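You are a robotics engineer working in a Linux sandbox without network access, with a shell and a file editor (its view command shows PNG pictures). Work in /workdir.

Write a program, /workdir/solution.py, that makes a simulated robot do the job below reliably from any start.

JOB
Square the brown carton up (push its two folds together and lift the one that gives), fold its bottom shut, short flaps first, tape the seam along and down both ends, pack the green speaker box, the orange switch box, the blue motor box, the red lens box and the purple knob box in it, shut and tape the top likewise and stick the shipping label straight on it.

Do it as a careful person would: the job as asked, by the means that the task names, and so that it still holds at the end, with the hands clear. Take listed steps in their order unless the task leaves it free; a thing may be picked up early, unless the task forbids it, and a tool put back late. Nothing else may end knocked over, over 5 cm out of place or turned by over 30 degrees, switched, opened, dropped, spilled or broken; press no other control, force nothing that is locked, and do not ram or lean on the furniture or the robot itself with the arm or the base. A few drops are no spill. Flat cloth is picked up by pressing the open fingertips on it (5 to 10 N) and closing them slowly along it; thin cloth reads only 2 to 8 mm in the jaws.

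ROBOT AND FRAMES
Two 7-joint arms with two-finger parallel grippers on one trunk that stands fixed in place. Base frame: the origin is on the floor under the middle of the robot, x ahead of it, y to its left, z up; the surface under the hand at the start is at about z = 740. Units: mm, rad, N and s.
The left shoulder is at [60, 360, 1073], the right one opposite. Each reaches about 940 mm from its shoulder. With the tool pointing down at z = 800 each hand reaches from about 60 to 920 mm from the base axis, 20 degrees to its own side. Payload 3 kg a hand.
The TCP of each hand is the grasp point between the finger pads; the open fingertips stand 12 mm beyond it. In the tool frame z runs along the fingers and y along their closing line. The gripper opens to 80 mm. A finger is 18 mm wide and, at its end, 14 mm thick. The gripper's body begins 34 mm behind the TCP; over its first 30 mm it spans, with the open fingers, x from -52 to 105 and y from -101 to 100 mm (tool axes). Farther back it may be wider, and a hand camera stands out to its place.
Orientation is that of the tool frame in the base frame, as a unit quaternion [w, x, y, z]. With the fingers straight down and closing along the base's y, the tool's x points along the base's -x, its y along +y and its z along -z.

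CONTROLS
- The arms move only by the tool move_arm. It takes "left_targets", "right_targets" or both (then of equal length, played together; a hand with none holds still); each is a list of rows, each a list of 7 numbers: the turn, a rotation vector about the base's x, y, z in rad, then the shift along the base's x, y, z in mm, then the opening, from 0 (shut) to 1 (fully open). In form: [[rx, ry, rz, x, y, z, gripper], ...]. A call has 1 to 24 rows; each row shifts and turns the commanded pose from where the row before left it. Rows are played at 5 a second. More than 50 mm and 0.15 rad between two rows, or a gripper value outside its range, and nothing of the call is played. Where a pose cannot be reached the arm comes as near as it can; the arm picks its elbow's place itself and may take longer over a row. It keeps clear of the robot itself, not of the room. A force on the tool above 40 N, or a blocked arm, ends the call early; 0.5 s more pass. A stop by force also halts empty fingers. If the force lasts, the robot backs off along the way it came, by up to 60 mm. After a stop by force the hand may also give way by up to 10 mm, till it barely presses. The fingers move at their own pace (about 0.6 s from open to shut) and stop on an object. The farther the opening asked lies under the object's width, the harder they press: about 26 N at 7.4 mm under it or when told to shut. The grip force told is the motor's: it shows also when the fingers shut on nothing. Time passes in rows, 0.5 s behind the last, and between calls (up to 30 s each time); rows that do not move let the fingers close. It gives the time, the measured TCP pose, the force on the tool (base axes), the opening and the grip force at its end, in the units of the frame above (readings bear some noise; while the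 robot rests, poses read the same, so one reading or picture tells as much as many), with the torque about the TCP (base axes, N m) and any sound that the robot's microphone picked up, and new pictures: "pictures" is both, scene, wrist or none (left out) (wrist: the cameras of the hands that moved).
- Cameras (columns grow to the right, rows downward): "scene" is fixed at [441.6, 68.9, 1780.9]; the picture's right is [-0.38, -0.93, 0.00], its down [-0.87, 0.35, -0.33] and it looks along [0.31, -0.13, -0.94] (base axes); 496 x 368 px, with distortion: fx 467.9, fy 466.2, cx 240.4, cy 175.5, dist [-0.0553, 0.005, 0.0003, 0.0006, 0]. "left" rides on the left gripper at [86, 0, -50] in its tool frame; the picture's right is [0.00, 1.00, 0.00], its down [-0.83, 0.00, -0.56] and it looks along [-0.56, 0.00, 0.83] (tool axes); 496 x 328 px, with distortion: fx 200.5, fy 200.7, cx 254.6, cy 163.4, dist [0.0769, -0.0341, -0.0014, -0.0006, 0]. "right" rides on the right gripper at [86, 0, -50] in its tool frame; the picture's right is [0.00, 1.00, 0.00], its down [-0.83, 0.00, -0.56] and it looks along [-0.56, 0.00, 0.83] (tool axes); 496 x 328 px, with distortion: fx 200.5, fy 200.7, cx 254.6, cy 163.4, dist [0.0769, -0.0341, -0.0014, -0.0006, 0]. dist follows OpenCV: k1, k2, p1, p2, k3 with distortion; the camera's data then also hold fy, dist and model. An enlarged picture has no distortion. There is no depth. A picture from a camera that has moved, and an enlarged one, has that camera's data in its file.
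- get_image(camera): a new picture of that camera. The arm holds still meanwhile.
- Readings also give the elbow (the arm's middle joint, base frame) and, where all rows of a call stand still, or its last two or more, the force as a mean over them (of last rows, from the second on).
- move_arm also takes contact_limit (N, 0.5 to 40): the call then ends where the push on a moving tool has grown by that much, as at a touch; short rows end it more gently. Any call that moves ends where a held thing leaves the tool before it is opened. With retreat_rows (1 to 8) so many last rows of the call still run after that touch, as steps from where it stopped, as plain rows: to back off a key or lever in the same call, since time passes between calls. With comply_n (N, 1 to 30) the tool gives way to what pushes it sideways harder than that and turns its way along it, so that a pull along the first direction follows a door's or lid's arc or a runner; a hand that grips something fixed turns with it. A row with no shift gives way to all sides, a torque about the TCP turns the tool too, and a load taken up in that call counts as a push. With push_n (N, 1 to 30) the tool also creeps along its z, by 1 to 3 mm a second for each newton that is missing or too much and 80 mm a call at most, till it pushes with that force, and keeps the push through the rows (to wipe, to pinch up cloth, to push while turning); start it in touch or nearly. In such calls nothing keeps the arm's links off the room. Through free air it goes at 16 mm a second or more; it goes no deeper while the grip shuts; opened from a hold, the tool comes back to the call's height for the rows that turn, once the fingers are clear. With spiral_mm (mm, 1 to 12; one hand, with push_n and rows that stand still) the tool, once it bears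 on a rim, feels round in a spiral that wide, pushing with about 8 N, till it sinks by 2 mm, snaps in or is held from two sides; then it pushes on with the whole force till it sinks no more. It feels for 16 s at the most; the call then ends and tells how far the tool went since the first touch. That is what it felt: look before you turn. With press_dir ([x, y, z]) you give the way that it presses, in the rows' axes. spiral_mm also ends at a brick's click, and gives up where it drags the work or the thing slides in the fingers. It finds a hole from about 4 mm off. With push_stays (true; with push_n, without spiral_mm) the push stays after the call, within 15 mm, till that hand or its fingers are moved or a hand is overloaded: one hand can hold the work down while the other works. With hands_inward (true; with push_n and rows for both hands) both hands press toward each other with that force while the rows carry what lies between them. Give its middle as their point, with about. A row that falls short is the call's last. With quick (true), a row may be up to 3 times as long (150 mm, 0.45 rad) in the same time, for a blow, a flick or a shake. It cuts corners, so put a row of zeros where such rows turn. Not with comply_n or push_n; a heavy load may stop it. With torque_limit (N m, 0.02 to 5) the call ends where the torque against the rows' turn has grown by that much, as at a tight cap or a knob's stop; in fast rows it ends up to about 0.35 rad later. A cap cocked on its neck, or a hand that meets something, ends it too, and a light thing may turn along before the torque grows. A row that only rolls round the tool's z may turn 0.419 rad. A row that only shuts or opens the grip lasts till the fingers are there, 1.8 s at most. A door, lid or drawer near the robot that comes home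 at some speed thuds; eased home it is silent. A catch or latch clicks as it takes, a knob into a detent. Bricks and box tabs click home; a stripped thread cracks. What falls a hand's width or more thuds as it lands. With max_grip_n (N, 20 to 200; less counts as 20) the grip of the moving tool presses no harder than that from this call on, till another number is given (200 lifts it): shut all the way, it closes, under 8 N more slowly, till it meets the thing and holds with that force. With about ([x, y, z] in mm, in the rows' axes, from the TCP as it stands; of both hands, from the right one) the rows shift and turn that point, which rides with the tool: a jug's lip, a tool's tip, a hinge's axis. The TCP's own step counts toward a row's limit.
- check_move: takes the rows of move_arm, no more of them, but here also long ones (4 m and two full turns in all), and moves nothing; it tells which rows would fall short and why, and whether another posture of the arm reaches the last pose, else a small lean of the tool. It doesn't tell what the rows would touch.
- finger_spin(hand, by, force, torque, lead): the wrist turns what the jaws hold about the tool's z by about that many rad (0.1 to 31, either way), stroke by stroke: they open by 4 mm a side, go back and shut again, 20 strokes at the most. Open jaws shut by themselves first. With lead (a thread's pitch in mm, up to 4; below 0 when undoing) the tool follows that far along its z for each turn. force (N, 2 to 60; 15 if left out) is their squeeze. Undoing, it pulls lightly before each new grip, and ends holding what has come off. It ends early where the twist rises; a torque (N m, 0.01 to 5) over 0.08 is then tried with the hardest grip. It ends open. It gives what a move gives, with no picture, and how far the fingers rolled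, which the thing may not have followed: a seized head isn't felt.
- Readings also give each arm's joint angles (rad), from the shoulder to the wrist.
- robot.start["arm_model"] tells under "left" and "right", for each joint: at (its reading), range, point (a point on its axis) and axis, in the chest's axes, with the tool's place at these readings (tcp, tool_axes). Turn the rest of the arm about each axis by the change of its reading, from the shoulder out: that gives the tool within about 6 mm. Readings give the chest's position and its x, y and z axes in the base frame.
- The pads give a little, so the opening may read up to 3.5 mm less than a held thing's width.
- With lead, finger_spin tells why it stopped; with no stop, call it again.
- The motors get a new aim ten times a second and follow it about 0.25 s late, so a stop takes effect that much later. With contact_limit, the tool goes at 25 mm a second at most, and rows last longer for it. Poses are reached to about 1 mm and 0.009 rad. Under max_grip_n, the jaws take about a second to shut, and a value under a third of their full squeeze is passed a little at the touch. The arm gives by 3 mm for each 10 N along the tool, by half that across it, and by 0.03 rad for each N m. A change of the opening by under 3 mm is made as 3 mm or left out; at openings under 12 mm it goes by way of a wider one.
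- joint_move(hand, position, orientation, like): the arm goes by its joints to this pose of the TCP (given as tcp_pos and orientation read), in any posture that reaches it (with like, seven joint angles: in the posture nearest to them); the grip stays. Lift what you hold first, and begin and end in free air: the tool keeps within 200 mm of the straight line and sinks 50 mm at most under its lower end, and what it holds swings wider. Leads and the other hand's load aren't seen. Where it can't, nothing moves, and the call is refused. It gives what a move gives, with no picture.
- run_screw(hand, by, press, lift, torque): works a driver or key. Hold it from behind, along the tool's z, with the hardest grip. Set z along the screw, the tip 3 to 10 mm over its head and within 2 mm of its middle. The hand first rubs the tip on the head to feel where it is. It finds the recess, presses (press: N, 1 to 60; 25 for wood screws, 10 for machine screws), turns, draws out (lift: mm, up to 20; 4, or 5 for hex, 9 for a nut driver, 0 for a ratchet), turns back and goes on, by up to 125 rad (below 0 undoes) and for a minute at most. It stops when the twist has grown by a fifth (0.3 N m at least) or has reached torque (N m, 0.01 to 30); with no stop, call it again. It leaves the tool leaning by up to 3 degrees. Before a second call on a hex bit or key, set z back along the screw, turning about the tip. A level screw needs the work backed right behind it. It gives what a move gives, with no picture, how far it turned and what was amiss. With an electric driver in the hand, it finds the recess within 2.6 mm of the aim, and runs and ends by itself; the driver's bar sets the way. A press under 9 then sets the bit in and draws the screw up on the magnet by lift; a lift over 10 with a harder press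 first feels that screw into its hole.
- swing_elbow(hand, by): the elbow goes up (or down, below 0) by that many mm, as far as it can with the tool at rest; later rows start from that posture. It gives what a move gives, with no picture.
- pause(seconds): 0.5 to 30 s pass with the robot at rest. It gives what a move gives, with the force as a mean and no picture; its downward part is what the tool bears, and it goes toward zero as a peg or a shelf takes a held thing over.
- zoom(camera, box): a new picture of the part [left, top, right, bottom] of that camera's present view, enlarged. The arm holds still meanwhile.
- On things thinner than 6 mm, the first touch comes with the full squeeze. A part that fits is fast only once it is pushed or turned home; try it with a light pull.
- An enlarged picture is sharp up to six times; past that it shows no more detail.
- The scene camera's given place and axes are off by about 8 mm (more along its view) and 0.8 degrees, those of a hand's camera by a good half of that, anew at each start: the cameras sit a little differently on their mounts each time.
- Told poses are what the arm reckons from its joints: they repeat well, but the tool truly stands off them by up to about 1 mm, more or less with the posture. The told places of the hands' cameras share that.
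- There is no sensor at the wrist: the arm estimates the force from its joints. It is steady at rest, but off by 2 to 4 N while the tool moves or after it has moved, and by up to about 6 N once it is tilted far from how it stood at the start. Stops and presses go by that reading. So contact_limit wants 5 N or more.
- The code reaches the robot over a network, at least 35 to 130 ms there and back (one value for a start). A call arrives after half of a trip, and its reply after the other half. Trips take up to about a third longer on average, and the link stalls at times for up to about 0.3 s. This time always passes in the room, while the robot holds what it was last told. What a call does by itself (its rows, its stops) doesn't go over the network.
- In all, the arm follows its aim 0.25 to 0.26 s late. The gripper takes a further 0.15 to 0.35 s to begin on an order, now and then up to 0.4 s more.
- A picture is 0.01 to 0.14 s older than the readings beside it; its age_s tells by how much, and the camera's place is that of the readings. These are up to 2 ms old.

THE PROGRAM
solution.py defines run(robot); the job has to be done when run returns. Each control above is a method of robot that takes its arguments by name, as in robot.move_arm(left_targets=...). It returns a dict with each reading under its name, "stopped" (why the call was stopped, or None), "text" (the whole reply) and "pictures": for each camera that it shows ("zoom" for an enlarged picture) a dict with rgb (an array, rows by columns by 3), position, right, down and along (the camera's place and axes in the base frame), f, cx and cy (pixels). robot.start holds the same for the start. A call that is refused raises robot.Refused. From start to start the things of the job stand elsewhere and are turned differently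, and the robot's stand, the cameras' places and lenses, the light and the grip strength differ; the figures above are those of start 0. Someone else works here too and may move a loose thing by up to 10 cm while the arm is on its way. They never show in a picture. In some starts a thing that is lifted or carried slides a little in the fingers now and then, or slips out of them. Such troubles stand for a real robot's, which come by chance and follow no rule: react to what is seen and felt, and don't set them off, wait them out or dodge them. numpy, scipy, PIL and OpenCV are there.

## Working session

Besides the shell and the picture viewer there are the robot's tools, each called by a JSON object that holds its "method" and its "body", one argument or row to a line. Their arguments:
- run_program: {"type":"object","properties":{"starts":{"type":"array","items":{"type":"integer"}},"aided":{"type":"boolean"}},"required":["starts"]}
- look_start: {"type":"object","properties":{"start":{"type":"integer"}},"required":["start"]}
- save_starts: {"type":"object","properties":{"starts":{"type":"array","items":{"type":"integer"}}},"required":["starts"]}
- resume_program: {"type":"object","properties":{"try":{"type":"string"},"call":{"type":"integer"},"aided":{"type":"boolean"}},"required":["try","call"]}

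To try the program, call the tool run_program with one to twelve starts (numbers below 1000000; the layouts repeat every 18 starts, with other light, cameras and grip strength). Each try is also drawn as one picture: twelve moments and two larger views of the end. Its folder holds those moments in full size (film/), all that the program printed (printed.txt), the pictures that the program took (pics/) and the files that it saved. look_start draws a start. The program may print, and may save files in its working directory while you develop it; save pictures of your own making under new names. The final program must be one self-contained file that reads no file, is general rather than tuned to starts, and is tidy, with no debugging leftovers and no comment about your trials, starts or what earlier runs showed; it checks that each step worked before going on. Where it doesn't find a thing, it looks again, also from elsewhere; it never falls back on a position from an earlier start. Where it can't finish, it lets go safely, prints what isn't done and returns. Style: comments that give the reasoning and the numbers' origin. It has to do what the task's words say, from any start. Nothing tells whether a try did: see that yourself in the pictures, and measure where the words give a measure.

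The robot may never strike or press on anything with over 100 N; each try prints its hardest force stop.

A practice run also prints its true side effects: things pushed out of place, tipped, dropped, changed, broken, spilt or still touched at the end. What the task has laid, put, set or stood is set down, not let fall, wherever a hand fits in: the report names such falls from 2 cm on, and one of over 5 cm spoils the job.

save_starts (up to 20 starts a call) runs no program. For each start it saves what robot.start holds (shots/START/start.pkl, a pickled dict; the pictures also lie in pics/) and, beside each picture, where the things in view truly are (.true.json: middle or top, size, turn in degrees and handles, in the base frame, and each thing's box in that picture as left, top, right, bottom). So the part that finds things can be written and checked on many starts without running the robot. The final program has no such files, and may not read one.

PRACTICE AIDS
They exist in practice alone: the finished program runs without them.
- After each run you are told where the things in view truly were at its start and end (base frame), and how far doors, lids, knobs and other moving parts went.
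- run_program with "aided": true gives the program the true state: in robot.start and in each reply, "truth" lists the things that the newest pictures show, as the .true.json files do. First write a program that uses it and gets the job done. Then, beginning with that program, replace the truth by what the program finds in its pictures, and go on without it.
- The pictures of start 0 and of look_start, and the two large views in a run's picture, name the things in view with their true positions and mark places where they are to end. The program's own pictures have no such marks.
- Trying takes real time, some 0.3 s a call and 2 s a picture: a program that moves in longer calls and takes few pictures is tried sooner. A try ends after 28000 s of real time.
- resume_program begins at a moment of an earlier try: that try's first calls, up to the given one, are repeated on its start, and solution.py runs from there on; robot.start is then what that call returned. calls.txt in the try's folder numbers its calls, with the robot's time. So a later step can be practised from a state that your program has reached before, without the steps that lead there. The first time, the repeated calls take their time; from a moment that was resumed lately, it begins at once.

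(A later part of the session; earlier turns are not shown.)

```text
truly, at the start (base frame, mm): brown carton middle [686.0, -33.0, 742.0], turned -107.0 degrees; green speaker box middle [676.0, 410.0, 757.0], turned 69.0 degrees; brown carton inside top [643.0, -20.0, 818.0], turned -107.0 degrees; orange switch box middle [745.0, 174.0, 757.0], turned 69.0 degrees; blue motor box middle [706.0, 276.0, 757.0], turned -80.0 degrees; red lens box middle [583.0, 169.0, 757.0], turned -10.0 degrees; purple knob box middle [889.0, 310.0, 757.0], turned -69.0 degrees; shipping label middle [870.0, -295.0, 815.0], turned -90.0 degrees; brown carton back bottom flap middle [558.0, -151.0, 751.0], turned to 0.0 degrees (shut 90.0, open 0.0); brown carton back wall middle [643.0, -176.0, 751.0], turned to 178.0 degrees (shut 90.0, open 0.0); brown carton front bottom flap middle [601.0, -7.0, 742.0], turned to 0.0 degrees (shut 90.0, open 0.0); brown carton back top flap middle [728.0, -202.0, 751.0], turned to 0.0 degrees (shut 90.0, open 0.0); brown carton left bottom flap middle [615.0, 25.0, 748.0], turned to 0.0 degrees (shut 90.0, open 0.0); brown carton left wall middle [696.0, 1.0, 748.0], turned to 2.0 degrees (shut 90.0, open 0.0); brown carton front top flap middle [771.0, -58.0, 742.0], turned to 0.0 degrees (shut 90.0, open 0.0); brown carton left top flap middle [777.0, -23.0, 748.0], turned to 0.0 degrees (shut 90.0, open 0.0)
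truly, at the end (base frame, mm): brown carton middle [705.0, 28.0, 792.0], turned -66.0 degrees; shipping label middle [606.0, -21.0, 845.0], turned 24.0 degrees; brown carton right top flap middle [665.0, -74.0, 839.0], turned to 89.7 degrees (shut 90.0, open 0.0); brown carton right wall middle [682.0, -108.0, 792.0], turned to 87.9 degrees (shut 90.0, open 0.0); brown carton left top flap middle [607.0, 62.0, 839.0], turned to 89.7 degrees (shut 90.0, open 0.0); brown carton left wall middle [590.0, 96.0, 792.0], turned to 87.9 degrees (shut 90.0, open 0.0); red tape gun middle [728.0, -480.0, 769.0], turned 8.0 degrees; brown carton back top flap middle [602.0, -24.0, 843.0], turned to 90.0 degrees (shut 90.0, open 0.0); brown carton front top flap middle [670.0, 12.0, 843.0], turned to 89.9 degrees (shut 90.0, open 0.0); label feeder middle [896.0, -295.0, 777.0], turned -90.0 degrees; brown carton back wall middle [567.0, -40.0, 792.0], turned to 92.1 degrees (shut 90.0, open 0.0)
truly, parts that move: brown carton back bottom flap turns from 90 (shut) to 0 (open) degrees: 0 at the start, -2.3 to 90.4 on the way, 90 at the end; brown carton back wall turns from 90 (shut) to 0 (open) degrees: 178 at the start, 45 to 178 on the way, 92.1 at the end; brown carton front bottom flap turns from 90 (shut) to 0 (open) degrees: 0 at the start, 0 to 90.3 on the way, 90 at the end; brown carton back top flap turns from 90 (shut) to 0 (open) degrees: 0 at the start, -92 to 90 on the way, 90 at the end; brown carton left bottom flap turns from 90 (shut) to 0 (open) degrees: 0 at the start, 0 to 149 on the way, 89.7 at the end; brown carton left wall turns from 90 (shut) to 0 (open) degrees: 2 at the start, 2 to 135 on the way, 87.9 at the end; brown carton front top flap turns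 from 90 (shut) to 0 (open) degrees: 0 at the start, -91.9 to 90 on the way, 89.9 at the end; brown carton left top flap turns from 90 (shut) to 0 (open) degrees: 0 at the start, -108.3 to 106.6 on the way, 89.7 at the end
Drawing back: (stopped in row 5 (left hand): the held thing left the tool; the commanded pose is now the measured one)
Drawing back: the purple box has moved
Drawing back: the purple box lay under the carton's flaps
DONE []

start 5011: the program ran to its end; ended at 2119 s after 1199 calls; force stops 0; side effects: none; picture: runs/085_start5011/film.png
truly, at the start (base frame, mm): brown carton middle [672.0, 37.0, 742.0], turned -91.0 degrees; green speaker box middle [613.0, 223.0, 757.0], turned -65.0 degrees; brown carton inside top [628.0, 37.0, 818.0], turned -91.0 degrees; orange switch box middle [602.0, 334.0, 757.0], turned -34.0 degrees; blue motor box middle [733.0, 201.0, 757.0], turned -168.0 degrees; red lens box middle [712.0, 387.0, 757.0], turned 113.0 degrees; purple knob box middle [868.0, 366.0, 757.0], turned 147.0 degrees; shipping label middle [894.0, -304.0, 815.0], turned -87.0 degrees; brown carton back wall middle [671.0, -113.0, 751.0], turned to 178.0 degrees (shut 90.0, open 0.0); brown carton back bottom flap middle [582.0, -112.0, 751.0], turned to 0.0 degrees (shut 90.0, open 0.0); brown carton back top flap middle [760.0, -114.0, 751.0], turned to 0.0 degrees (shut 90.0, open 0.0); brown carton front bottom flap middle [583.0, 37.0, 742.0], turned to 0.0 degrees (shut 90.0, open 0.0); brown carton left wall middle [673.0, 72.0, 748.0], turned to 2.0 degrees (shut 90.0, open 0.0); brown carton left bottom flap middle [588.0, 73.0, 748.0], turned to 0.0 degrees (shut 90.0, open 0.0); brown carton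 front top flap middle [761.0, 36.0, 742.0], turned to 0.0 degrees (shut 90.0, open 0.0); brown carton left top flap middle [758.0, 71.0, 748.0], turned to 0.0 degrees (shut 90.0, open 0.0)
truly, at the end (base frame, mm): brown carton middle [726.0, 27.0, 792.0], turned -66.0 degrees; shipping label middle [622.0, -20.0, 845.0], turned 24.0 degrees; red tape gun middle [812.0, -231.0, 794.0], turned 170.0 degrees; brown carton right top flap middle [685.0, -74.0, 839.0], turned to 89.7 degrees (shut 90.0, open 0.0); brown carton left top flap middle [628.0, 61.0, 839.0], turned to 89.7 degrees (shut 90.0, open 0.0); brown carton right wall middle [702.0, -109.0, 792.0], turned to 88.0 degrees (shut 90.0, open 0.0); brown carton left wall middle [611.0, 96.0, 792.0], turned to 88.0 degrees (shut 90.0, open 0.0); brown carton back top flap middle [622.0, -24.0, 843.0], turned to 89.9 degrees (shut 90.0, open 0.0); brown carton front top flap middle [691.0, 11.0, 843.0], turned to 89.9 degrees (shut 90.0, open 0.0); label feeder middle [920.0, -303.0, 777.0], turned -87.0 degrees; brown carton back wall middle [587.0, -40.0, 792.0], turned to 92.0 degrees (shut 90.0, open 0.0)
truly, parts that move: brown carton back wall turns from 90 (shut) to 0 (open) degrees: 178 at the start, 45 to 178 on the way, 92 at the end; brown carton back bottom flap turns from 90 (shut) to 0 (open) degrees: 0 at the start, -2.2 to 90.3 on the way, 90 at the end; brown carton back top flap turns from 90 (shut) to 0 (open) degrees: 0 at the start, -89.9 to 90 on the way, 89.9 at the end; brown carton front bottom flap turns from 90 (shut) to 0 (open) degrees: 0 at the start, 0 to 90.3 on the way, 90 at the end; brown carton left wall turns from 90 (shut) to 0 (open) degrees: 2 at the start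, 2 to 135 on the way, 88 at the end; brown carton left bottom flap turns from 90 (shut) to 0 (open) degrees: 0 at the start, 0 to 146.9 on the way, 89.7 at the end; brown carton front top flap turns from 90 (shut) to 0 (open) degrees: 0 at the start, -91.9 to 90.1 on the way, 89.9 at the end; brown carton left top flap turns from 90 (shut) to 0 (open) degrees: 0 at the start, -110.2 to 107.3 on the way, 89.7 at the end
Drawing back: (stopped in row 7 (right hand): the force on the tool changed by as much as was asked; the commanded pose now lies on the row's line, a
Drawing back: the tape gun is not to be seen
Drawing back: the tape gun is not where it was
Drawing back: (out of reach)
Drawing back: the tape gun is not to be seen
Drawing back: (out of reach)
Drawing back: (out of reach)
Drawing back: the tape gun is not to be seen
Drawing back: the tape gun is not to be seen
Drawing back: the tape gun is not to be seen
DONE ['the tape has gaps']

start 5012: the program ran to its end; ended at 1447 s after 851 calls; force stops 0; side effects: none; picture: runs/085_start5012/film.png
truly, at the start (base frame, mm): brown carton middle [707.0, -70.0, 742.0], turned -105.0 degrees; green speaker box middle [592.0, 164.0, 757.0], turned -125.0 degrees; brown carton inside top [663.0, -58.0, 818.0], turned -105.0 degrees; orange switch box middle [590.0, 340.0, 757.0], turned -126.0 degrees; blue motor box middle [842.0, 260.0, 757.0], turned 50.0 degrees; red lens box middle [718.0, 331.0, 757.0], turned -141.0 degrees; purple knob box middle [795.0, 105.0, 757.0], turned -26.0 degrees; shipping label middle [907.0, -381.0, 815.0], turned -91.0 degrees; brown carton back bottom flap middle [583.0, -192.0, 751.0], turned to 0.0 degrees (shut 90.0, open 0.0); brown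 carton back wall middle [669.0, -215.0, 751.0], turned to 178.0 degrees (shut 90.0, open 0.0); brown carton front bottom flap middle [621.0, -47.0, 742.0], turned to 0.0 degrees (shut 90.0, open 0.0); brown carton left bottom flap middle [633.0, -14.0, 748.0], turned to 0.0 degrees (shut 90.0, open 0.0); brown carton back top flap middle [754.0, -237.0, 751.0], turned to 0.0 degrees (shut 90.0, open 0.0); brown carton left wall middle [716.0, -36.0, 748.0], turned to 2.0 degrees (shut 90.0, open 0.0); brown carton front top flap middle [793.0, -92.0, 742.0], turned to 0.0 degrees (shut 90.0, open 0.0); brown carton left top flap middle [798.0, -57.0, 748.0], turned to 0.0 degrees (shut 90.0, open 0.0)
truly, at the end (base frame, mm): brown carton middle [730.0, 26.0, 792.0], turned -66.0 degrees; shipping label middle [628.0, -20.0, 845.0], turned 23.0 degrees; brown carton right top flap middle [689.0, -74.0, 839.0], turned to 89.7 degrees (shut 90.0, open 0.0); brown carton left top flap middle [631.0, 62.0, 839.0], turned to 89.7 degrees (shut 90.0, open 0.0); brown carton right wall middle [705.0, -109.0, 792.0], turned to 88.6 degrees (shut 90.0, open 0.0); brown carton left wall middle [615.0, 96.0, 792.0], turned to 88.6 degrees (shut 90.0, open 0.0); brown carton back top flap middle [625.0, -23.0, 843.0], turned to 90.0 degrees (shut 90.0, open 0.0); brown carton front top flap middle [695.0, 11.0, 843.0], turned to 89.9 degrees (shut 90.0, open 0.0); red tape gun middle [684.0, -521.0, 769.0], turned 10.0 degrees; brown carton back wall middle [591.0, -39.0, 792.0], turned to 91.4 degrees (shut 90.0, open 0.0); label feeder middle [933.0, -381.0, 777.0], turned -91.0 degrees
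truly, parts that move: brown carton back bottom flap turns from 90 (shut) to 0 (open) degrees: 0 at the start, -2.2 to 90.3 on the way, 90 at the end; brown carton back wall turns from 90 (shut) to 0 (open) degrees: 178 at the start, 45 to 178 on the way, 91.4 at the end; brown carton front bottom flap turns from 90 (shut) to 0 (open) degrees: 0 at the start, 0 to 90.3 on the way, 90 at the end; brown carton left bottom flap turns from 90 (shut) to 0 (open) degrees: 0 at the start, 0 to 148.4 on the way, 89.7 at the end; brown carton back top flap turns from 90 (shut) to 0 (open) degrees: 0 at the start, -90.2 to 90.1 on the way, 90 at the end; brown carton left wall turns from 90 (shut) to 0 (open) degrees: 2 at the start, 2 to 135 on the way, 88.6 at the end; brown carton front top flap turns from 90 (shut) to 0 (open) degrees: 0 at the start, -91.6 to 90 on the way, 89.9 at the end; brown carton left top flap turns from 90 (shut) to 0 (open) degrees: 0 at the start, -110 to 106.9 on the way, 89.7 at the end
Drawing back: (stopped in row 13 (right hand): the held thing left the tool; the commanded pose is now the measured one)
DONE []

start 5014: the program ran to its end; ended at 1689 s after 944 calls; force stops 0; side effects: none; picture: runs/085_start5014/film.png
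truly, at the start (base frame, mm): brown carton middle [672.0, -103.0, 742.0], turned -100.0 degrees; green speaker box middle [576.0, 96.0, 757.0], turned 167.0 degrees; brown carton inside top [628.0, -95.0, 818.0], turned -100.0 degrees; orange switch box middle [562.0, 209.0, 757.0], turned 51.0 degrees; blue motor box middle [740.0, 98.0, 757.0], turned 79.0 degrees; red lens box middle [868.0, 183.0, 757.0], turned -11.0 degrees; purple knob box middle [682.0, 228.0, 757.0], turned -38.0 degrees; shipping label middle [907.0, -422.0, 815.0], turned -94.0 degrees; brown carton back bottom flap middle [559.0, -236.0, 751.0], turned to 0.0 degrees (shut 90.0, open 0.0); brown carton back wall middle [647.0, -250.0, 751.0], turned to 178.0 degrees (shut 90.0, open 0.0); brown carton back top flap middle [735.0, -265.0, 751.0], turned to 0.0 degrees (shut 90.0, open 0.0); brown carton front bottom flap middle [584.0, -88.0, 742.0], turned to 0.0 degrees (shut 90.0, open 0.0); brown carton left bottom flap middle [594.0, -54.0, 748.0], turned to 0.0 degrees (shut 90.0, open 0.0); brown carton left wall middle [678.0, -68.0, 748.0], turned to 2.0 degrees (shut 90.0, open 0.0); brown carton front top flap middle [759.0, -117.0, 742.0], turned to 0.0 degrees (shut 90.0, open 0.0); brown carton left top flap middle [761.0, -82.0, 748.0], turned to 0.0 degrees (shut 90.0, open 0.0)
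truly, at the end (base frame, mm): brown carton middle [730.0, 28.0, 792.0], turned -66.0 degrees; shipping label middle [627.0, -21.0, 845.0], turned 22.0 degrees; brown carton right top flap middle [689.0, -73.0, 839.0], turned to 89.7 degrees (shut 90.0, open 0.0); brown carton left top flap middle [631.0, 63.0, 839.0], turned to 89.7 degrees (shut 90.0, open 0.0); brown carton right wall middle [705.0, -108.0, 792.0], turned to 88.2 degrees (shut 90.0, open 0.0); brown carton left wall middle [615.0, 97.0, 792.0], turned to 88.2 degrees (shut 90.0, open 0.0); brown carton back top flap middle [626.0, -23.0, 843.0], turned to 89.9 degrees (shut 90.0, open 0.0); brown carton front top flap middle [695.0, 12.0, 843.0], turned to 89.8 degrees (shut 90.0, open 0.0); brown carton back wall middle [591.0, -38.0, 792.0], turned to 91.8 degrees (shut 90.0, open 0.0); label feeder middle [933.0, -424.0, 777.0], turned -94.0 degrees; leaflet middle [963.0, -96.0, 873.0], turned -93.0 degrees; red tape gun middle [751.0, -600.0, 769.0], turned 0.0 degrees
truly, parts that move: brown carton back bottom flap turns from 90 (shut) to 0 (open) degrees: 0 at the start, -2.2 to 90.3 on the way, 90 at the end; brown carton back wall turns from 90 (shut) to 0 (open) degrees: 178 at the start, 45 to 178 on the way, 91.8 at the end; brown carton back top flap turns from 90 (shut) to 0 (open) degrees: 0 at the start, -90.9 to 90.1 on the way, 89.9 at the end; brown carton front bottom flap turns from 90 (shut) to 0 (open) degrees: 0 at the start, 0 to 90.3 on the way, 90 at the end; brown carton left bottom flap turns from 90 (shut) to 0 (open) degrees: 0 at the start, 0 to 147.1 on the way, 89.7 at the end; brown carton left wall turns from 90 (shut) to 0 (open) degrees: 2 at the start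, 2 to 135 on the way, 88.2 at the end; brown carton front top flap turns from 90 (shut) to 0 (open) degrees: 0 at the start, -90.9 to 90 on the way, 89.8 at the end; brown carton left top flap turns from 90 (shut) to 0 (open) degrees: 0 at the start, -108.9 to 105.7 on the way, 89.7 at the end
Drawing back: the green box has moved
Drawing back: (stopped in row 3 (right hand): the held thing left the tool; the commanded pose is now the measured one)
Drawing back: (stopped in row 1 (right hand): the held thing left the tool; the commanded pose is now the measured one)
DONE []

start 5015: the program ran to its end; ended at 1612 s after 898 calls; force stops 0; side effects: none; picture: runs/085_start5015/film.png
truly, at the start (base frame, mm): brown carton middle [671.0, -11.0, 742.0], turned -84.0 degrees; green speaker box middle [598.0, 265.0, 757.0], turned 11.0 degrees; brown carton inside top [627.0, -16.0, 818.0], turned -84.0 degrees; orange switch box middle [605.0, 402.0, 757.0], turned -121.0 degrees; blue motor box middle [729.0, 189.0, 757.0], turned 13.0 degrees; red lens box middle [740.0, 351.0, 757.0], turned 83.0 degrees; purple knob box middle [822.0, 241.0, 757.0], turned -89.0 degrees; shipping label middle [904.0, -318.0, 815.0], turned -104.0 degrees; brown carton back bottom flap middle [598.0, -170.0, 751.0], turned to 0.0 degrees (shut 90.0, open 0.0); brown carton back wall middle [687.0, -160.0, 751.0], turned to 178.0 degrees (shut 90.0, open 0.0); brown carton front bottom flap middle [583.0, -20.0, 742.0], turned to 0.0 degrees (shut 90.0, open 0.0); brown carton back top flap middle [775.0, -151.0, 751.0], turned to 0.0 degrees (shut 90.0, open 0.0); brown carton left bottom flap middle [583.0, 15.0, 748.0], turned to 0.0 degrees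 (shut 90.0, open 0.0); brown carton left wall middle [668.0, 24.0, 748.0], turned to 2.0 degrees (shut 90.0, open 0.0); brown carton front top flap middle [760.0, -2.0, 742.0], turned to 0.0 degrees (shut 90.0, open 0.0); brown carton left top flap middle [752.0, 32.0, 748.0], turned to 0.0 degrees (shut 90.0, open 0.0)
truly, at the end (base frame, mm): brown carton middle [729.0, 28.0, 792.0], turned -66.0 degrees; shipping label middle [625.0, -25.0, 846.0], turned 25.0 degrees; brown carton right top flap middle [689.0, -74.0, 839.0], turned to 89.6 degrees (shut 90.0, open 0.0); brown carton left top flap middle [632.0, 62.0, 839.0], turned to 89.6 degrees (shut 90.0, open 0.0); brown carton right wall middle [705.0, -108.0, 792.0], turned to 88.0 degrees (shut 90.0, open 0.0); red tape gun middle [676.0, -478.0, 769.0], turned 11.0 degrees; brown carton left wall middle [615.0, 97.0, 792.0], turned to 88.0 degrees (shut 90.0, open 0.0); brown carton back top flap middle [626.0, -24.0, 844.0], turned to 88.8 degrees (shut 90.0, open 0.0); brown carton front top flap middle [694.0, 12.0, 844.0], turned to 88.6 degrees (shut 90.0, open 0.0); brown carton back wall middle [591.0, -39.0, 792.0], turned to 92.0 degrees (shut 90.0, open 0.0); label feeder middle [929.0, -324.0, 777.0], turned -104.0 degrees
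truly, parts that move: brown carton back bottom flap turns from 90 (shut) to 0 (open) degrees: 0 at the start, -2.2 to 90.4 on the way, 90 at the end; brown carton back wall turns from 90 (shut) to 0 (open) degrees: 178 at the start, 45 to 178 on the way, 92 at the end; brown carton front bottom flap turns from 90 (shut) to 0 (open) degrees: 0 at the start, 0 to 90.3 on the way, 90 at the end; brown carton back top flap turns from 90 (shut) to 0 (open) degrees: 0 at the start, -90.7 to 88.8 on the way, 88.8 at the end; brown carton left bottom flap turns from 90 (shut) to 0 (open) degrees: 0 at the start, 0 to 146 on the way, 89.7 at the end; brown carton left wall turns from 90 (shut) to 0 (open) degrees: 2 at the start, 2 to 135 on the way, 88 at the end; brown carton front top flap turns from 90 (shut) to 0 (open) degrees: 0 at the start, -91.4 to 89.2 on the way, 88.6 at the end; brown carton left top flap turns from 90 (shut) to 0 (open) degrees: 0 at the start, -108.6 to 107.2 on the way, 89.6 at the end
Drawing back: (stopped in row 13 (right hand): the held thing left the tool; the commanded pose is now the measured one)
Drawing back: (stopped in row 4 (left hand): the held thing left the tool; the commanded pose is now the measured one)
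DONE []

start 5017: the program ran to its end; ended at 1619 s after 879 calls; force stops 0; side effects: none; picture: runs/085_start5017/film.png
truly, at the start (base frame, mm): brown carton middle [739.0, -133.0, 742.0], turned -100.0 degrees; green speaker box middle [760.0, 55.0, 757.0], turned 113.0 degrees; brown carton inside top [695.0, -125.0, 818.0], turned -100.0 degrees; orange switch box middle [642.0, 131.0, 757.0], turned -104.0 degrees; blue motor box middle [794.0, 196.0, 757.0], turned 159.0 degrees; red lens box middle [679.0, 335.0, 757.0], turned 7.0 degrees; purple knob box middle [903.0, 185.0, 757.0], turned -176.0 degrees; shipping label middle [947.0, -395.0, 815.0], turned -90.0 degrees; brown carton back bottom flap middle [624.0, -264.0, 751.0], turned to 0.0 degrees (shut 90.0, open 0.0); brown carton front bottom flap middle [651.0, -117.0, 742.0], turned to 0.0 degrees (shut 90.0, open 0.0); brown carton left bottom flap middle [661.0, -83.0, 748.0], turned to 0.0 degrees (shut 90.0, open 0.0); brown carton back wall middle [712.0, -280.0, 751.0], turned to 178.0 degrees (shut 90.0, open 0.0); brown carton left wall middle [745.0, -98.0, 748.0], turned to 2.0 degrees (shut 90.0, open 0.0); brown carton back top flap middle [799.0, -296.0, 751.0], turned to 0.0 degrees (shut 90.0, open 0.0); brown carton front top flap middle [826.0, -149.0, 742.0], turned to 0.0 degrees (shut 90.0, open 0.0); brown carton left top flap middle [828.0, -114.0, 748.0], turned to 0.0 degrees (shut 90.0, open 0.0)
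truly, at the end (base frame, mm): brown carton middle [730.0, 27.0, 792.0], turned -66.0 degrees; shipping label middle [627.0, -19.0, 846.0], turned 24.0 degrees; brown carton right top flap middle [689.0, -74.0, 839.0], turned to 89.6 degrees (shut 90.0, open 0.0); brown carton left top flap middle [632.0, 62.0, 839.0], turned to 89.6 degrees (shut 90.0, open 0.0); brown carton right wall middle [705.0, -109.0, 792.0], turned to 88.1 degrees (shut 90.0, open 0.0); brown carton left wall middle [615.0, 96.0, 792.0], turned to 88.1 degrees (shut 90.0, open 0.0); brown carton back top flap middle [626.0, -24.0, 844.0], turned to 88.4 degrees (shut 90.0, open 0.0); brown carton front top flap middle [695.0, 12.0, 844.0], turned to 88.4 degrees (shut 90.0, open 0.0); brown carton back wall middle [591.0, -39.0, 792.0], turned to 91.9 degrees (shut 90.0, open 0.0); red tape gun middle [784.0, -563.0, 769.0], turned -2.0 degrees; label feeder middle [973.0, -395.0, 777.0], turned -90.0 degrees
truly, parts that move: brown carton back bottom flap turns from 90 (shut) to 0 (open) degrees: 0 at the start, -2.3 to 90.3 on the way, 90 at the end; brown carton front bottom flap turns from 90 (shut) to 0 (open) degrees: 0 at the start, 0 to 90.3 on the way, 90 at the end; brown carton left bottom flap turns from 90 (shut) to 0 (open) degrees: 0 at the start, 0 to 148.8 on the way, 89.7 at the end; brown carton back wall turns from 90 (shut) to 0 (open) degrees: 178 at the start, 45 to 178 on the way, 91.9 at the end; brown carton left wall turns from 90 (shut) to 0 (open) degrees: 2 at the start, 2 to 135 on the way, 88.1 at the end; brown carton back top flap turns from 90 (shut) to 0 (open) degrees: 0 at the start, -89.1 to 88.4 on the way, 88.4 at the end; brown carton front top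 flap turns from 90 (shut) to 0 (open) degrees: 0 at the start, -91.9 to 88.6 on the way, 88.4 at the end; brown carton left top flap turns from 90 (shut) to 0 (open) degrees: 0 at the start, -109.5 to 107.3 on the way, 89.6 at the end
DONE []

start 5019: the program ran to its end; ended at 1588 s after 906 calls; force stops 0; side effects: none; picture: runs/085_start5019/film.png
truly, at the start (base frame, mm): brown carton middle [707.0, -33.0, 742.0], turned -87.0 degrees; green speaker box middle [571.0, 127.0, 757.0], turned -59.0 degrees; brown carton inside top [663.0, -35.0, 818.0], turned -87.0 degrees; orange switch box middle [598.0, 234.0, 757.0], turned 136.0 degrees; blue motor box middle [774.0, 277.0, 757.0], turned 24.0 degrees; red lens box middle [708.0, 387.0, 757.0], turned -73.0 degrees; purple knob box middle [766.0, 157.0, 757.0], turned 139.0 degrees; shipping label middle [915.0, -356.0, 815.0], turned -108.0 degrees; brown carton back bottom flap middle [626.0, -187.0, 751.0], turned to 0.0 degrees (shut 90.0, open 0.0); brown carton back wall middle [715.0, -183.0, 751.0], turned to 178.0 degrees (shut 90.0, open 0.0); brown carton right bottom flap middle [632.0, -222.0, 744.0], turned to -0.0 degrees (shut 90.0, open 0.0); brown carton right wall middle [717.0, -218.0, 744.0], turned to 2.0 degrees (shut 90.0, open 0.0); brown carton back top flap middle [804.0, -178.0, 751.0], turned to 0.0 degrees (shut 90.0, open 0.0); brown carton front bottom flap middle [619.0, -37.0, 742.0], turned to 0.0 degrees (shut 90.0, open 0.0); brown carton left bottom flap middle [621.0, -2.0, 748.0], turned to 0.0 degrees (shut 90.0, open 0.0); brown carton left wall middle [706.0, 2.0, 748.0], turned to 2.0 degrees (shut 90.0, open 0.0)
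truly, at the end (base frame, mm): brown carton middle [730.0, 29.0, 792.0], turned -66.0 degrees; shipping label middle [624.0, -20.0, 845.0], turned 23.0 degrees; brown carton right top flap middle [690.0, -72.0, 839.0], turned to 89.7 degrees (shut 90.0, open 0.0); brown carton left top flap middle [632.0, 64.0, 839.0], turned to 89.7 degrees (shut 90.0, open 0.0); brown carton right wall middle [706.0, -107.0, 792.0], turned to 88.0 degrees (shut 90.0, open 0.0); brown carton left wall middle [616.0, 98.0, 792.0], turned to 88.0 degrees (shut 90.0, open 0.0); brown carton back top flap middle [627.0, -22.0, 843.0], turned to 89.4 degrees (shut 90.0, open 0.0); brown carton front top flap middle [695.0, 14.0, 844.0], turned to 89.2 degrees (shut 90.0, open 0.0); brown carton back wall middle [592.0, -38.0, 792.0], turned to 92.0 degrees (shut 90.0, open 0.0); red tape gun middle [714.0, -551.0, 769.0], turned 1.0 degrees; label feeder middle [940.0, -365.0, 777.0], turned -108.0 degrees; brown carton back bottom flap middle [627.0, -22.0, 742.0], turned to 90.0 degrees (shut 90.0, open 0.0); leaflet middle [957.0, -39.0, 873.0], turned -92.0 degrees
truly, parts that move: brown carton back bottom flap turns from 90 (shut) to 0 (open) degrees: 0 at the start, -2.2 to 90.3 on the way, 90 at the end; brown carton back wall turns from 90 (shut) to 0 (open) degrees: 178 at the start, 45 to 178 on the way, 92 at the end; brown carton right bottom flap turns from 90 (shut) to 0 (open) degrees: -0 at the start, -0 to 152.9 on the way, 89.7 at the end; brown carton right wall turns from 90 (shut) to 0 (open) degrees: 2 at the start, 2 to 135 on the way, 88 at the end; brown carton back top flap turns from 90 (shut) to 0 (open) degrees: 0 at the start, -90.1 to 89.4 on the way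, 89.4 at the end; brown carton front bottom flap turns from 90 (shut) to 0 (open) degrees: 0 at the start, 0 to 90.3 on the way, 90 at the end; brown carton left bottom flap turns from 90 (shut) to 0 (open) degrees: 0 at the start, 0 to 147.8 on the way, 89.7 at the end; brown carton left wall turns from 90 (shut) to 0 (open) degrees: 2 at the start, 2 to 135 on the way, 88 at the end
Drawing back: the green box has moved
Drawing back: the green box lay under the carton's flaps
DONE []

start 5020: the program ran to its end; ended at 1596 s after 899 calls; force stops 0; side effects: none; picture: runs/085_start5020/film.png
truly, at the start (base frame, mm): brown carton middle [656.0, -82.0, 742.0], turned -99.0 degrees; green speaker box middle [635.0, 120.0, 757.0], turned 47.0 degrees; brown carton inside top [612.0, -75.0, 818.0], turned -99.0 degrees; orange switch box middle [585.0, 264.0, 757.0], turned -46.0 degrees; blue motor box middle [756.0, 99.0, 757.0], turned -124.0 degrees; red lens box middle [746.0, 335.0, 757.0], turned -9.0 degrees; purple knob box middle [918.0, 186.0, 757.0], turned -120.0 degrees; shipping label middle [925.0, -417.0, 815.0], turned -97.0 degrees; brown carton back wall middle [633.0, -230.0, 751.0], turned to 178.0 degrees (shut 90.0, open 0.0); brown carton back bottom flap middle [546.0, -217.0, 751.0], turned to 0.0 degrees (shut 90.0, open 0.0); brown carton back top flap middle [721.0, -244.0, 751.0], turned to 0.0 degrees (shut 90.0, open 0.0); brown carton left wall middle [662.0, -47.0, 748.0], turned to 2.0 degrees (shut 90.0, open 0.0); brown carton front bottom flap middle [568.0, -68.0, 742.0], turned to 0.0 degrees (shut 90.0, open 0.0); brown carton left bottom flap middle [578.0, -34.0, 748.0], turned to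 0.0 degrees (shut 90.0, open 0.0); brown carton front top flap middle [744.0, -95.0, 742.0], turned to 0.0 degrees (shut 90.0, open 0.0); brown carton left top flap middle [746.0, -60.0, 748.0], turned to 0.0 degrees (shut 90.0, open 0.0)
truly, at the end (base frame, mm): brown carton middle [730.0, 28.0, 792.0], turned -66.0 degrees; shipping label middle [629.0, -24.0, 846.0], turned 23.0 degrees; brown carton right top flap middle [689.0, -73.0, 839.0], turned to 89.7 degrees (shut 90.0, open 0.0); brown carton left top flap middle [632.0, 62.0, 839.0], turned to 89.7 degrees (shut 90.0, open 0.0); brown carton right wall middle [705.0, -108.0, 792.0], turned to 88.1 degrees (shut 90.0, open 0.0); brown carton left wall middle [615.0, 97.0, 792.0], turned to 88.1 degrees (shut 90.0, open 0.0); brown carton back top flap middle [626.0, -23.0, 843.0], turned to 89.4 degrees (shut 90.0, open 0.0); brown carton front top flap middle [695.0, 12.0, 844.0], turned to 89.2 degrees (shut 90.0, open 0.0); red tape gun middle [699.0, -546.0, 769.0], turned 17.0 degrees; brown carton back wall middle [591.0, -39.0, 792.0], turned to 91.9 degrees (shut 90.0, open 0.0); label feeder middle [951.0, -420.0, 777.0], turned -97.0 degrees; leaflet middle [984.0, -125.0, 873.0], turned -92.0 degrees
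truly, parts that move: brown carton back wall turns from 90 (shut) to 0 (open) degrees: 178 at the start, 45 to 178 on the way, 91.9 at the end; brown carton back bottom flap turns from 90 (shut) to 0 (open) degrees: 0 at the start, -2.3 to 90.4 on the way, 90 at the end; brown carton back top flap turns from 90 (shut) to 0 (open) degrees: 0 at the start, -90.4 to 89.4 on the way, 89.4 at the end; brown carton left wall turns from 90 (shut) to 0 (open) degrees: 2 at the start, 2 to 135 on the way, 88.1 at the end; brown carton front bottom flap turns from 90 (shut) to 0 (open) degrees: 0 at the start, 0 to 90.3 on the way, 90 at the end; brown carton left bottom flap turns from 90 (shut) to 0 (open) degrees: 0 at the start, 0 to 148.4 on the way, 89.7 at the end; brown carton front top flap turns from 90 (shut) to 0 (open) degrees: 0 at the start, -90.8 to 89.3 on the way, 89.2 at the end; brown carton left top flap turns from 90 (shut) to 0 (open) degrees: 0 at the start, -107.3 to 105.6 on the way, 89.7 at the end
Drawing back: (stopped in row 21 (right hand): the held thing left the tool; the commanded pose is now the measured one)
DONE []

start 5021: the program ran to its end; ended at 1956 s after 1104 calls; force stops 0; side effects: none; picture: runs/085_start5021/film.png
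truly, at the start (base frame, mm): brown carton middle [693.0, -176.0, 742.0], turned -98.0 degrees; green speaker box middle [555.0, 66.0, 757.0], turned 34.0 degrees; brown carton inside top [649.0, -170.0, 818.0], turned -98.0 degrees; orange switch box middle [586.0, 236.0, 757.0], turned 157.0 degrees; blue motor box middle [646.0, 73.0, 757.0], turned -95.0 degrees; red lens box middle [684.0, 242.0, 757.0], turned 67.0 degrees; purple knob box middle [809.0, 165.0, 757.0], turned -140.0 degrees; shipping label middle [930.0, -463.0, 815.0], turned -115.0 degrees; brown carton back bottom flap middle [585.0, -312.0, 751.0], turned to 0.0 degrees (shut 90.0, open 0.0); brown carton front bottom flap middle [605.0, -164.0, 742.0], turned to 0.0 degrees (shut 90.0, open 0.0); brown carton left bottom flap middle [614.0, -130.0, 748.0], turned to 0.0 degrees (shut 90.0, open 0.0); brown carton back wall middle [673.0, -324.0, 751.0], turned to 178.0 degrees (shut 90.0, open 0.0); brown carton left wall middle [698.0, -141.0, 748.0], turned to 2.0 degrees (shut 90.0, open 0.0); brown carton back top flap middle [761.0, -336.0, 751.0], turned to 0.0 degrees (shut 90.0, open 0.0); brown carton front top flap middle [781.0, -188.0, 742.0], turned to 0.0 degrees (shut 90.0, open 0.0); brown carton left top flap middle [782.0, -153.0, 748.0], turned to 0.0 degrees (shut 90.0, open 0.0)
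truly, at the end (base frame, mm): brown carton middle [730.0, 27.0, 792.0], turned -66.0 degrees; shipping label middle [625.0, -23.0, 845.0], turned 25.0 degrees; brown carton right top flap middle [690.0, -74.0, 839.0], turned to 89.7 degrees (shut 90.0, open 0.0); brown carton left top flap middle [632.0, 62.0, 839.0], turned to 89.7 degrees (shut 90.0, open 0.0); brown carton right wall middle [706.0, -109.0, 792.0], turned to 88.1 degrees (shut 90.0, open 0.0); brown carton left wall middle [615.0, 96.0, 792.0], turned to 88.1 degrees (shut 90.0, open 0.0); brown carton back top flap middle [626.0, -24.0, 843.0], turned to 90.0 degrees (shut 90.0, open 0.0); brown carton front top flap middle [695.0, 12.0, 843.0], turned to 89.9 degrees (shut 90.0, open 0.0); brown carton back wall middle [592.0, -40.0, 792.0], turned to 91.9 degrees (shut 90.0, open 0.0); leaflet middle [965.0, -155.0, 873.0], turned -91.0 degrees; label feeder middle [954.0, -474.0, 777.0], turned -115.0 degrees; red tape gun middle [693.0, -643.0, 769.0], turned 19.0 degrees
truly, parts that move: brown carton back bottom flap turns from 90 (shut) to 0 (open) degrees: 0 at the start, -2.2 to 90.3 on the way, 90 at the end; brown carton front bottom flap turns from 90 (shut) to 0 (open) degrees: 0 at the start, 0 to 90.3 on the way, 90 at the end; brown carton left bottom flap turns from 90 (shut) to 0 (open) degrees: 0 at the start, 0 to 148.6 on the way, 89.7 at the end; brown carton back wall turns from 90 (shut) to 0 (open) degrees: 178 at the start, 45 to 178 on the way, 91.9 at the end; brown carton left wall turns from 90 (shut) to 0 (open) degrees: 2 at the start, 2 to 135 on the way, 88.1 at the end; brown carton back top flap turns from 90 (shut) to 0 (open) degrees: 0 at the start, -90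 to 90 on the way, 90 at the end; brown carton front top flap turns from 90 (shut) to 0 (open) degrees: 0 at the start, -92.1 to 90 on the way, 89.9 at the end; brown carton left top flap turns from 90 (shut) to 0 (open) degrees: 0 at the start, -110.6 to 107.3 on the way, 89.7 at the end
Drawing back: (stopped in row 7 (left hand): the held thing left the tool; the commanded pose is now the measured one)
Drawing back: (stopped in row 16 (right hand): the held thing left the tool; the commanded pose is now the measured one)
Drawing back: (stopped in row 10 (right hand): the held thing left the tool; the commanded pose is now the measured one)
Drawing back: (stopped in row 9 (left hand): the held thing left the tool; the commanded pose is now the measured one)
Drawing back: the purple box lay under the carton's flaps
DONE []
```

```bash
cd /workdir; grep -n "== step" runs/085_start5011/log.txt; awk '/== step 10/,0' runs/085_start5011/log.txt | cut -c1-200 | sed -n 22,110p
```

```text
1:== step 0 from call 0 t 0.0
3:== step 1 from call 17 t 11.9
12:== step 2 from call 72 t 117.7
26:== step 3 from call 138 t 256.0
30:== step 4 from call 153 t 282.6
35:== step 5 from call 176 t 350.7
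78:== step 6 from call 377 t 676.7
85:== step 7 from call 422 t 759.9
87:== step 8 from call 438 t 800.5
118:== step 9 from call 555 t 990.3
125:== step 10 from call 585 t 1072.5
270:== step 11 from call 1143 t 2010.9
679 see L [ 0.3 -1.3  0.2] R [ 0.4 -1.  -0.1]  0 [656.9  -5.6  49.8  81.5  81.5  88.7  90.5] 0.97 0.94 
693 see L [-1.4 -1.8  1.6] R [ 1.5 -2.   1.9]  0 [657.9  -5.3 -39.8  82.1  80.6  90.3  95. ] 0.95 0.95 
707 see L [ 0.7 -0.7 -0.3] R [ 1.2 -3.6 -0.6]  0 [656.7  -5.2 -66.   82.   80.4  90.   95. ] 0.95 0.95 
711 held L [ 0.3 -2.2  4.9] R [ 0.7 -2.6  0.6]  -3 1.1 
712 held L [-0.5 -1.8  8.6] R [ 0.6 -2.6  0.5]  -5 1.1 
713 held L [-1.4 -1.6 13.3] R [ 0.6 -2.5  0.6]  -7 1.1 
714 glance L [-1.4 -1.6 13.3] R [ 0.6 -2.5  0.6]  [657.3  -7.7 114.3  90.   90.   82.7  82.1] 0.92 
720 gun L [-0.8 -2.1 13.3] R [ 1.2 -0.9 -2.2]  [ 685.3 -494.5    5.6] 0.9925925925925926 None [ 0.86  0.91 -1.35  1.86  1.43  1.06  1.83]
723 gun gripped L [-0.7 -1.8 13.1] R [ 0.4 -1.4  0.5]  21.9 [ 0.72  1.22 -1.02  1.79  1.83  0.79  1.81]
728 in hand 0.94 L [-0.6 -1.7 13.5] R [-1.5  0.  -3.7]  
   ! 729 stopped in row 5 (right hand): the held thing left the tool; the commanded pose is now the measured one []
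      left [622.6  73.7 859.4] F [ 1.  -2.6  3.4] T [ 0.4 -0.2  0.1] q 0.17 0.5 0.27 2.07 1.75 0.46 0.74
      right [ 786.5 -296.6  901.2] F [ 1.4  0.7 -0.4] T [0.2 0.1 0.4] q 0.74 0.95 -0.94 1.87 2.41 1.36 -1.25
746 fallen L [ 0.1  0.1 -0.4] R [ 1.8 -1.   0.8]  3 [ 835.  -229.8  824.1  151.8   20.   199. ] 0.13 None
748 fallen L [ 0.3 -1.3  0.6] R [ 2.5 -0.9  1.4]  4 [ 802.  -253.7  812.5   53.4    7.4  114.2] 0.12 None
750 fallen L [-1.1 -1.7 -0.6] R [ 1.2 -0.9 -0.2]  5 [ 890.4 -259.   831.8  184.4   24.1 -165.5] 0.35 None
   ! 755 stopped in row 7 (right hand): the force on the tool changed by as much as was asked; the commanded pose now l []
      left [ 670.5  300.  1059.6] F [-2.2 -0.4  1.2] T [ 0.3 -0.4  0.5] q 0.05 0.21 0.04 1.83 -0.0 1.11 0.1
      right [ 853.5 -259.7  847.6] F [1.9 2.1 1.8] T [0.1 0.2 0.1] q -0.04 1.22 0.38 0.75 -0.37 1.23 -2.98
Drawing back: a move was cut short (stopped in row 7 (right hand): the force on the tool changed by as much as was asked; the commanded pose now lies on the row's line, as far along as the tool got)
770 fallen L [-1.5  0.  -0.2] R [ 1.1 -0.6  0.1]  3 [ 840.7 -242.   828.4  158.3    1.9  211. ] 0.12 None
772 fallen L [-1.1 -0.5 -0.9] R [ 2.5 -1.5 -1.5]  4 [ 726.3 -267.1  850.9   24.7   40.4   68.1] 0.19 None
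774 fallen L [-0.6 -1.3  0.7] R [ 0.6 -2.  -0.3]  5 [ 875.1 -255.   773.5   19.8   34.8   18.3] 0.08 None
Drawing back: the tape gun is not to be seen
789 see L [-0.5 -0.4 -0.1] R [ 0.5 -2.6  0. ]  0 [656.7  -5.9 113.8  72.   95.   83.8  83.1] 0.92 0.84 
789 tape [ 6  0  0  0  0  0  8 27 26 26 27 27  5  6 15]
793 held L [ 1.6 -3.3  5.7] R [ 0.6 -0.5 -0.5]  -3 1.6 
794 held L [ 0.9 -3.3 10.6] R [ 0.6 -0.5 -0.5]  -5 1.6 
795 held L [-0.9 -2.3 15.6] R [ 0.6 -0.5 -0.5]  -7 1.6 
796 glance L [-0.9 -2.3 15.6] R [ 0.6 -0.5 -0.5]  [657.5  -8.7 114.2  95.8  90.   82.4  81.1] 0.89 
802 gun L [ 0.1 -3.2 15.7] R [ 2.2 -0.1 -0.1]  [ 866.6 -178.6 -159.6] 0.40540540540540543 None [ 0.86  0.92 -1.35  1.86  1.44  1.07  1.83]
817 fallen L [-0.7 -1.3  1.4] R [ 1.3 -2.  -0.3]  3 [ 886.4 -258.9  843.8  162.5   22.3   21.9] 0.84 None
Drawing back: the tape gun is not where it was
832 see L [-0.3  0.1 -0.4] R [ 1.1 -2.1 -1.5]  0 [656.7  -6.2 113.9  68.2  90.   82.8  82.8] 0.90 0.85 
832 tape [ 7  0  0  0  0  0  8 26 27 27 27 26  5  5 16]
836 held L [ 0.8 -3.3  5.6] R [ 0.9 -1.5 -0.3]  -3 2.2 
837 held L [ 0.2 -3.   9.8] R [ 0.9 -1.4 -0.3]  -5 2.2 
838 held L [-0.5 -2.6 12.4] R [ 0.7 -1.4 -0.4]  -7 2.2 
839 glance L [-0.5 -2.6 12.4] R [ 0.7 -1.4 -0.4]  [657.5  -8.7 114.1  81.2  90.   82.8  82. ] 0.91 
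   ! 844  ['row 10 (row 10: the arm is stretched; short by 7.0 mm and 0.052 rad)']
      left [622.7  73.2 859.2] F [-0.9 -1.9 15.1] T [0.4 0.1 0.1] q 0.21 0.5 0.23 2.06 1.76 0.48 0.75
      right [ 783.5 -301.1 1010.7] F [ 1.3 -1.7 -0.3] T [0.3 0.2 0.1] q 0.16 1.2 -0.83 0.41 1.06 2.0 0.75
858 fallen L [-0.4 -0.4  0. ] R [ 1.6 -1.8 -0.4]  3 [ 845.4 -222.3  796.4  152.6   30.2  215. ] 0.14 None
860 fallen L [-0.6 -1.1 -1. ] R [ 0.6 -0.5  1.4]  4 [1013.8 -240.9  761.6  142.8  -11.   -17.5] 0.09 None
862 fallen L [-0.7 -0.2  1.3] R [ 1.6 -0.1 -1.2]  5 [ 890.1 -259.1  838.2  162.2   24.6   11.6] 0.73 None
Drawing back: a move was cut short (out of reach)
877 see L [ 0.9 -0.6 -0.1] R [ 3.8  0.9 -1.7]  0 [656.9  -5.8 113.9  67.   90.   81.8  83.1] 0.92 0.87 
877 tape [ 5  0  0  0  0  0  8 27 27 26 26 27  5  5 15]
881 held L [ 3.2 -3.9  5.7] R [ 2.6 -0.9 -0.2]  -3 1.2 
882 held L [ 2.6 -3.9  9.7] R [ 2.5 -0.9 -0.1]  -5 1.2 
883 held L [ 0.6 -3.2 14.6] R [ 2.5 -0.8 -0.1]  -7 1.2 
884 glance L [ 0.6 -3.2 14.6] R [ 2.5 -0.8 -0.1]  [657.6  -8.2 114.3  80.8  90.   83.2  81.6] 0.91 
   ! 889  ['row 10 (row 10: the arm is stretched; short by 8.0 mm and 0.052 rad)']
      left [622.1  72.9 859.3] F [ 2.3 -4.  14.4] T [ 0.3  0.3 -0.1] q 0.22 0.5 0.22 2.06 1.76 0.48 0.75
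      right [ 784.5 -302.8 1010.7] F [ 1.4 -0.1  0.3] T [-0.1  0.3  0.1] q 0.17 1.19 -0.84 0.44 1.07 1.99 0.75
903 fallen L [-1.4 -0.7 -0.2] R [ 1.1 -1.2 -1.5]  3 [ 719.2 -230.9  884.3  346.1   49.4   65.4] 0.16 None
905 fallen L [ 0.  -0.8 -0.2] R [ 0.8 -0.4 -0.5]  4 [ 797.4 -210.5  740.2  344.8  -21.5 -118.7] 0.13 None
907 fallen L [-0.5 -1.2 -0.6] R [ 0.8 -0.1  0.7]  5 [ 814.9 -238.1  843.2  347.3   42.5  -94.1] 0.21 None
Drawing back: the tape gun is not to be seen
922 see L [ 0.4 -0.4 -0.3] R [ 0.5 -1.7 -0.2]  0 [657.   -6.1 113.8  53.8  90.   84.5  83.3] 0.93 0.86 
922 tape [ 5  0  0  0  0  0  8 27 27 26 26 25  6  6 17]
926 held L [ 1.5 -2.2  6.2] R [ 0.3 -2.1 -0.5]  -3 2.2 
927 held L [ 0.8 -1.8 10.8] R [ 0.2 -2.1 -0.5]  -5 2.2 
928 held L [-0.7 -0.9 15.8] R [ 0.3 -2.1 -0.4]  -7 2.2 
929 glance L [-0.7 -0.9 15.8] R [ 0.3 -2.1 -0.4]  [657.6  -8.7 114.1  87.6  90.   83.1  82. ] 0.91 
   ! 934  ['row 10 (row 10: the arm is stretched; short by 8.0 mm and 0.052 rad)']
      left [622.4  73.1 859.4] F [ 1.2 -1.8 14.1] T [0.4 0.1 0.1] q 0.22 0.5 0.21 2.06 1.75 0.48 0.75
      right [ 784.6 -302.3 1010.3] F [ 0.9 -1.9  0.1] T [0.2 0.1 0.1] q 0.17 1.2 -0.85 0.43 1.08 1.99 0.75
948 fallen L [-0.3 -0.1  0.5] R [ 2.7 -0.8  0.1]  3 [ 845.7 -222.3  797.1  152.8   29.1  214.7] 0.14 None
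950 fallen L [ 0.9 -0.7 -0.4] R [ 2.3 -0.2 -1. ]  4 [ 883.8 -256.7  842.4  162.9   25.9  -39.6] 0.44 None
Drawing back: a move was cut short (out of reach)
965 see L [0.7 0.4 0.6] R [ 1.9 -1.2  1.3]  0 [656.9  -5.8 113.9  90.   90.   84.3  83.2] 0.92 0.86 
965 tape [ 5  0  0  0  0  0  9 26 27 26 26 26  4  4 14]
969 held L [ 1.3 -2.2  4.5] R [ 2.4 -1.  -1.1]  -3 2.0 
970 held L [ 0.2 -2.1  9. ] R [ 2.3 -1.1 -1. ]  -5 2.0 
971 held L [-1.5 -1.2 13.9] R [ 2.4 -1.  -1. ]  -7 2.0 
972 glance L [-1.5 -1.2 13.9] R [ 2.4 -1.  -1. ]  [657.2  -8.  114.1  81.2  90.   83.8  82.5] 0.91 
   ! 977  ['row 10 (row 10: the arm is stretched; short by 5.0 mm and 0.035 rad)']
      left [622.1  73.  859.2] F [-0.6 -1.8 13.5] T [0.2 0.  0.1] q 0.19 0.5 0.24 2.07 1.75 0.47 0.75
      right [ 782.5 -299.1 1010.2] F [3.  0.7 1.3] T [-0.   0.4  0.1] q 0.17 1.2 -0.84 0.41 1.07 2.0 0.74
991 fallen L [ 0.6 -0.1  0.6] R [ 2.4 -1.4 -1.3]  3 [ 874.8 -194.9  786.3  421.4   17.4  150.9] 0.13 None
993 fallen L [ 0.2  1.2 -0.4] R [ 0.5 -1.4  1.1]  4 [ 886.5 -257.8  843.4  162.8   22.    23.2] 0.82 None
Drawing back: a move was cut short (out of reach)
1008 see L [-1.1  0.3 -0.1] R [ 0.5 -0.4 -0.7]  0 [656.8  -5.6 113.9  62.5  81.9  83.3  82.3] 0.91 0.85 
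1008 tape [ 5  0  0  0  0  0  9 27 26 26 26 27  5  4 14]
1012 held L [ 1.4 -3.5  4.1] R [-0.2 -1.7  0.3]  -3 0.8 
1013 held L [ 0.5 -3.   9. ] R [-0.2 -1.7  0.3]  -5 0.8 
1014 held L [-0.8 -2.6 13.8] R [-0.3 -1.6  0.4]  -7 0.8 
1015 glance L [-0.8 -2.6 13.8] R [-0.3 -1.6  0.4]  [657.6  -8.3 114.2  96.9  90.   82.2  82. ] 0.90 
```

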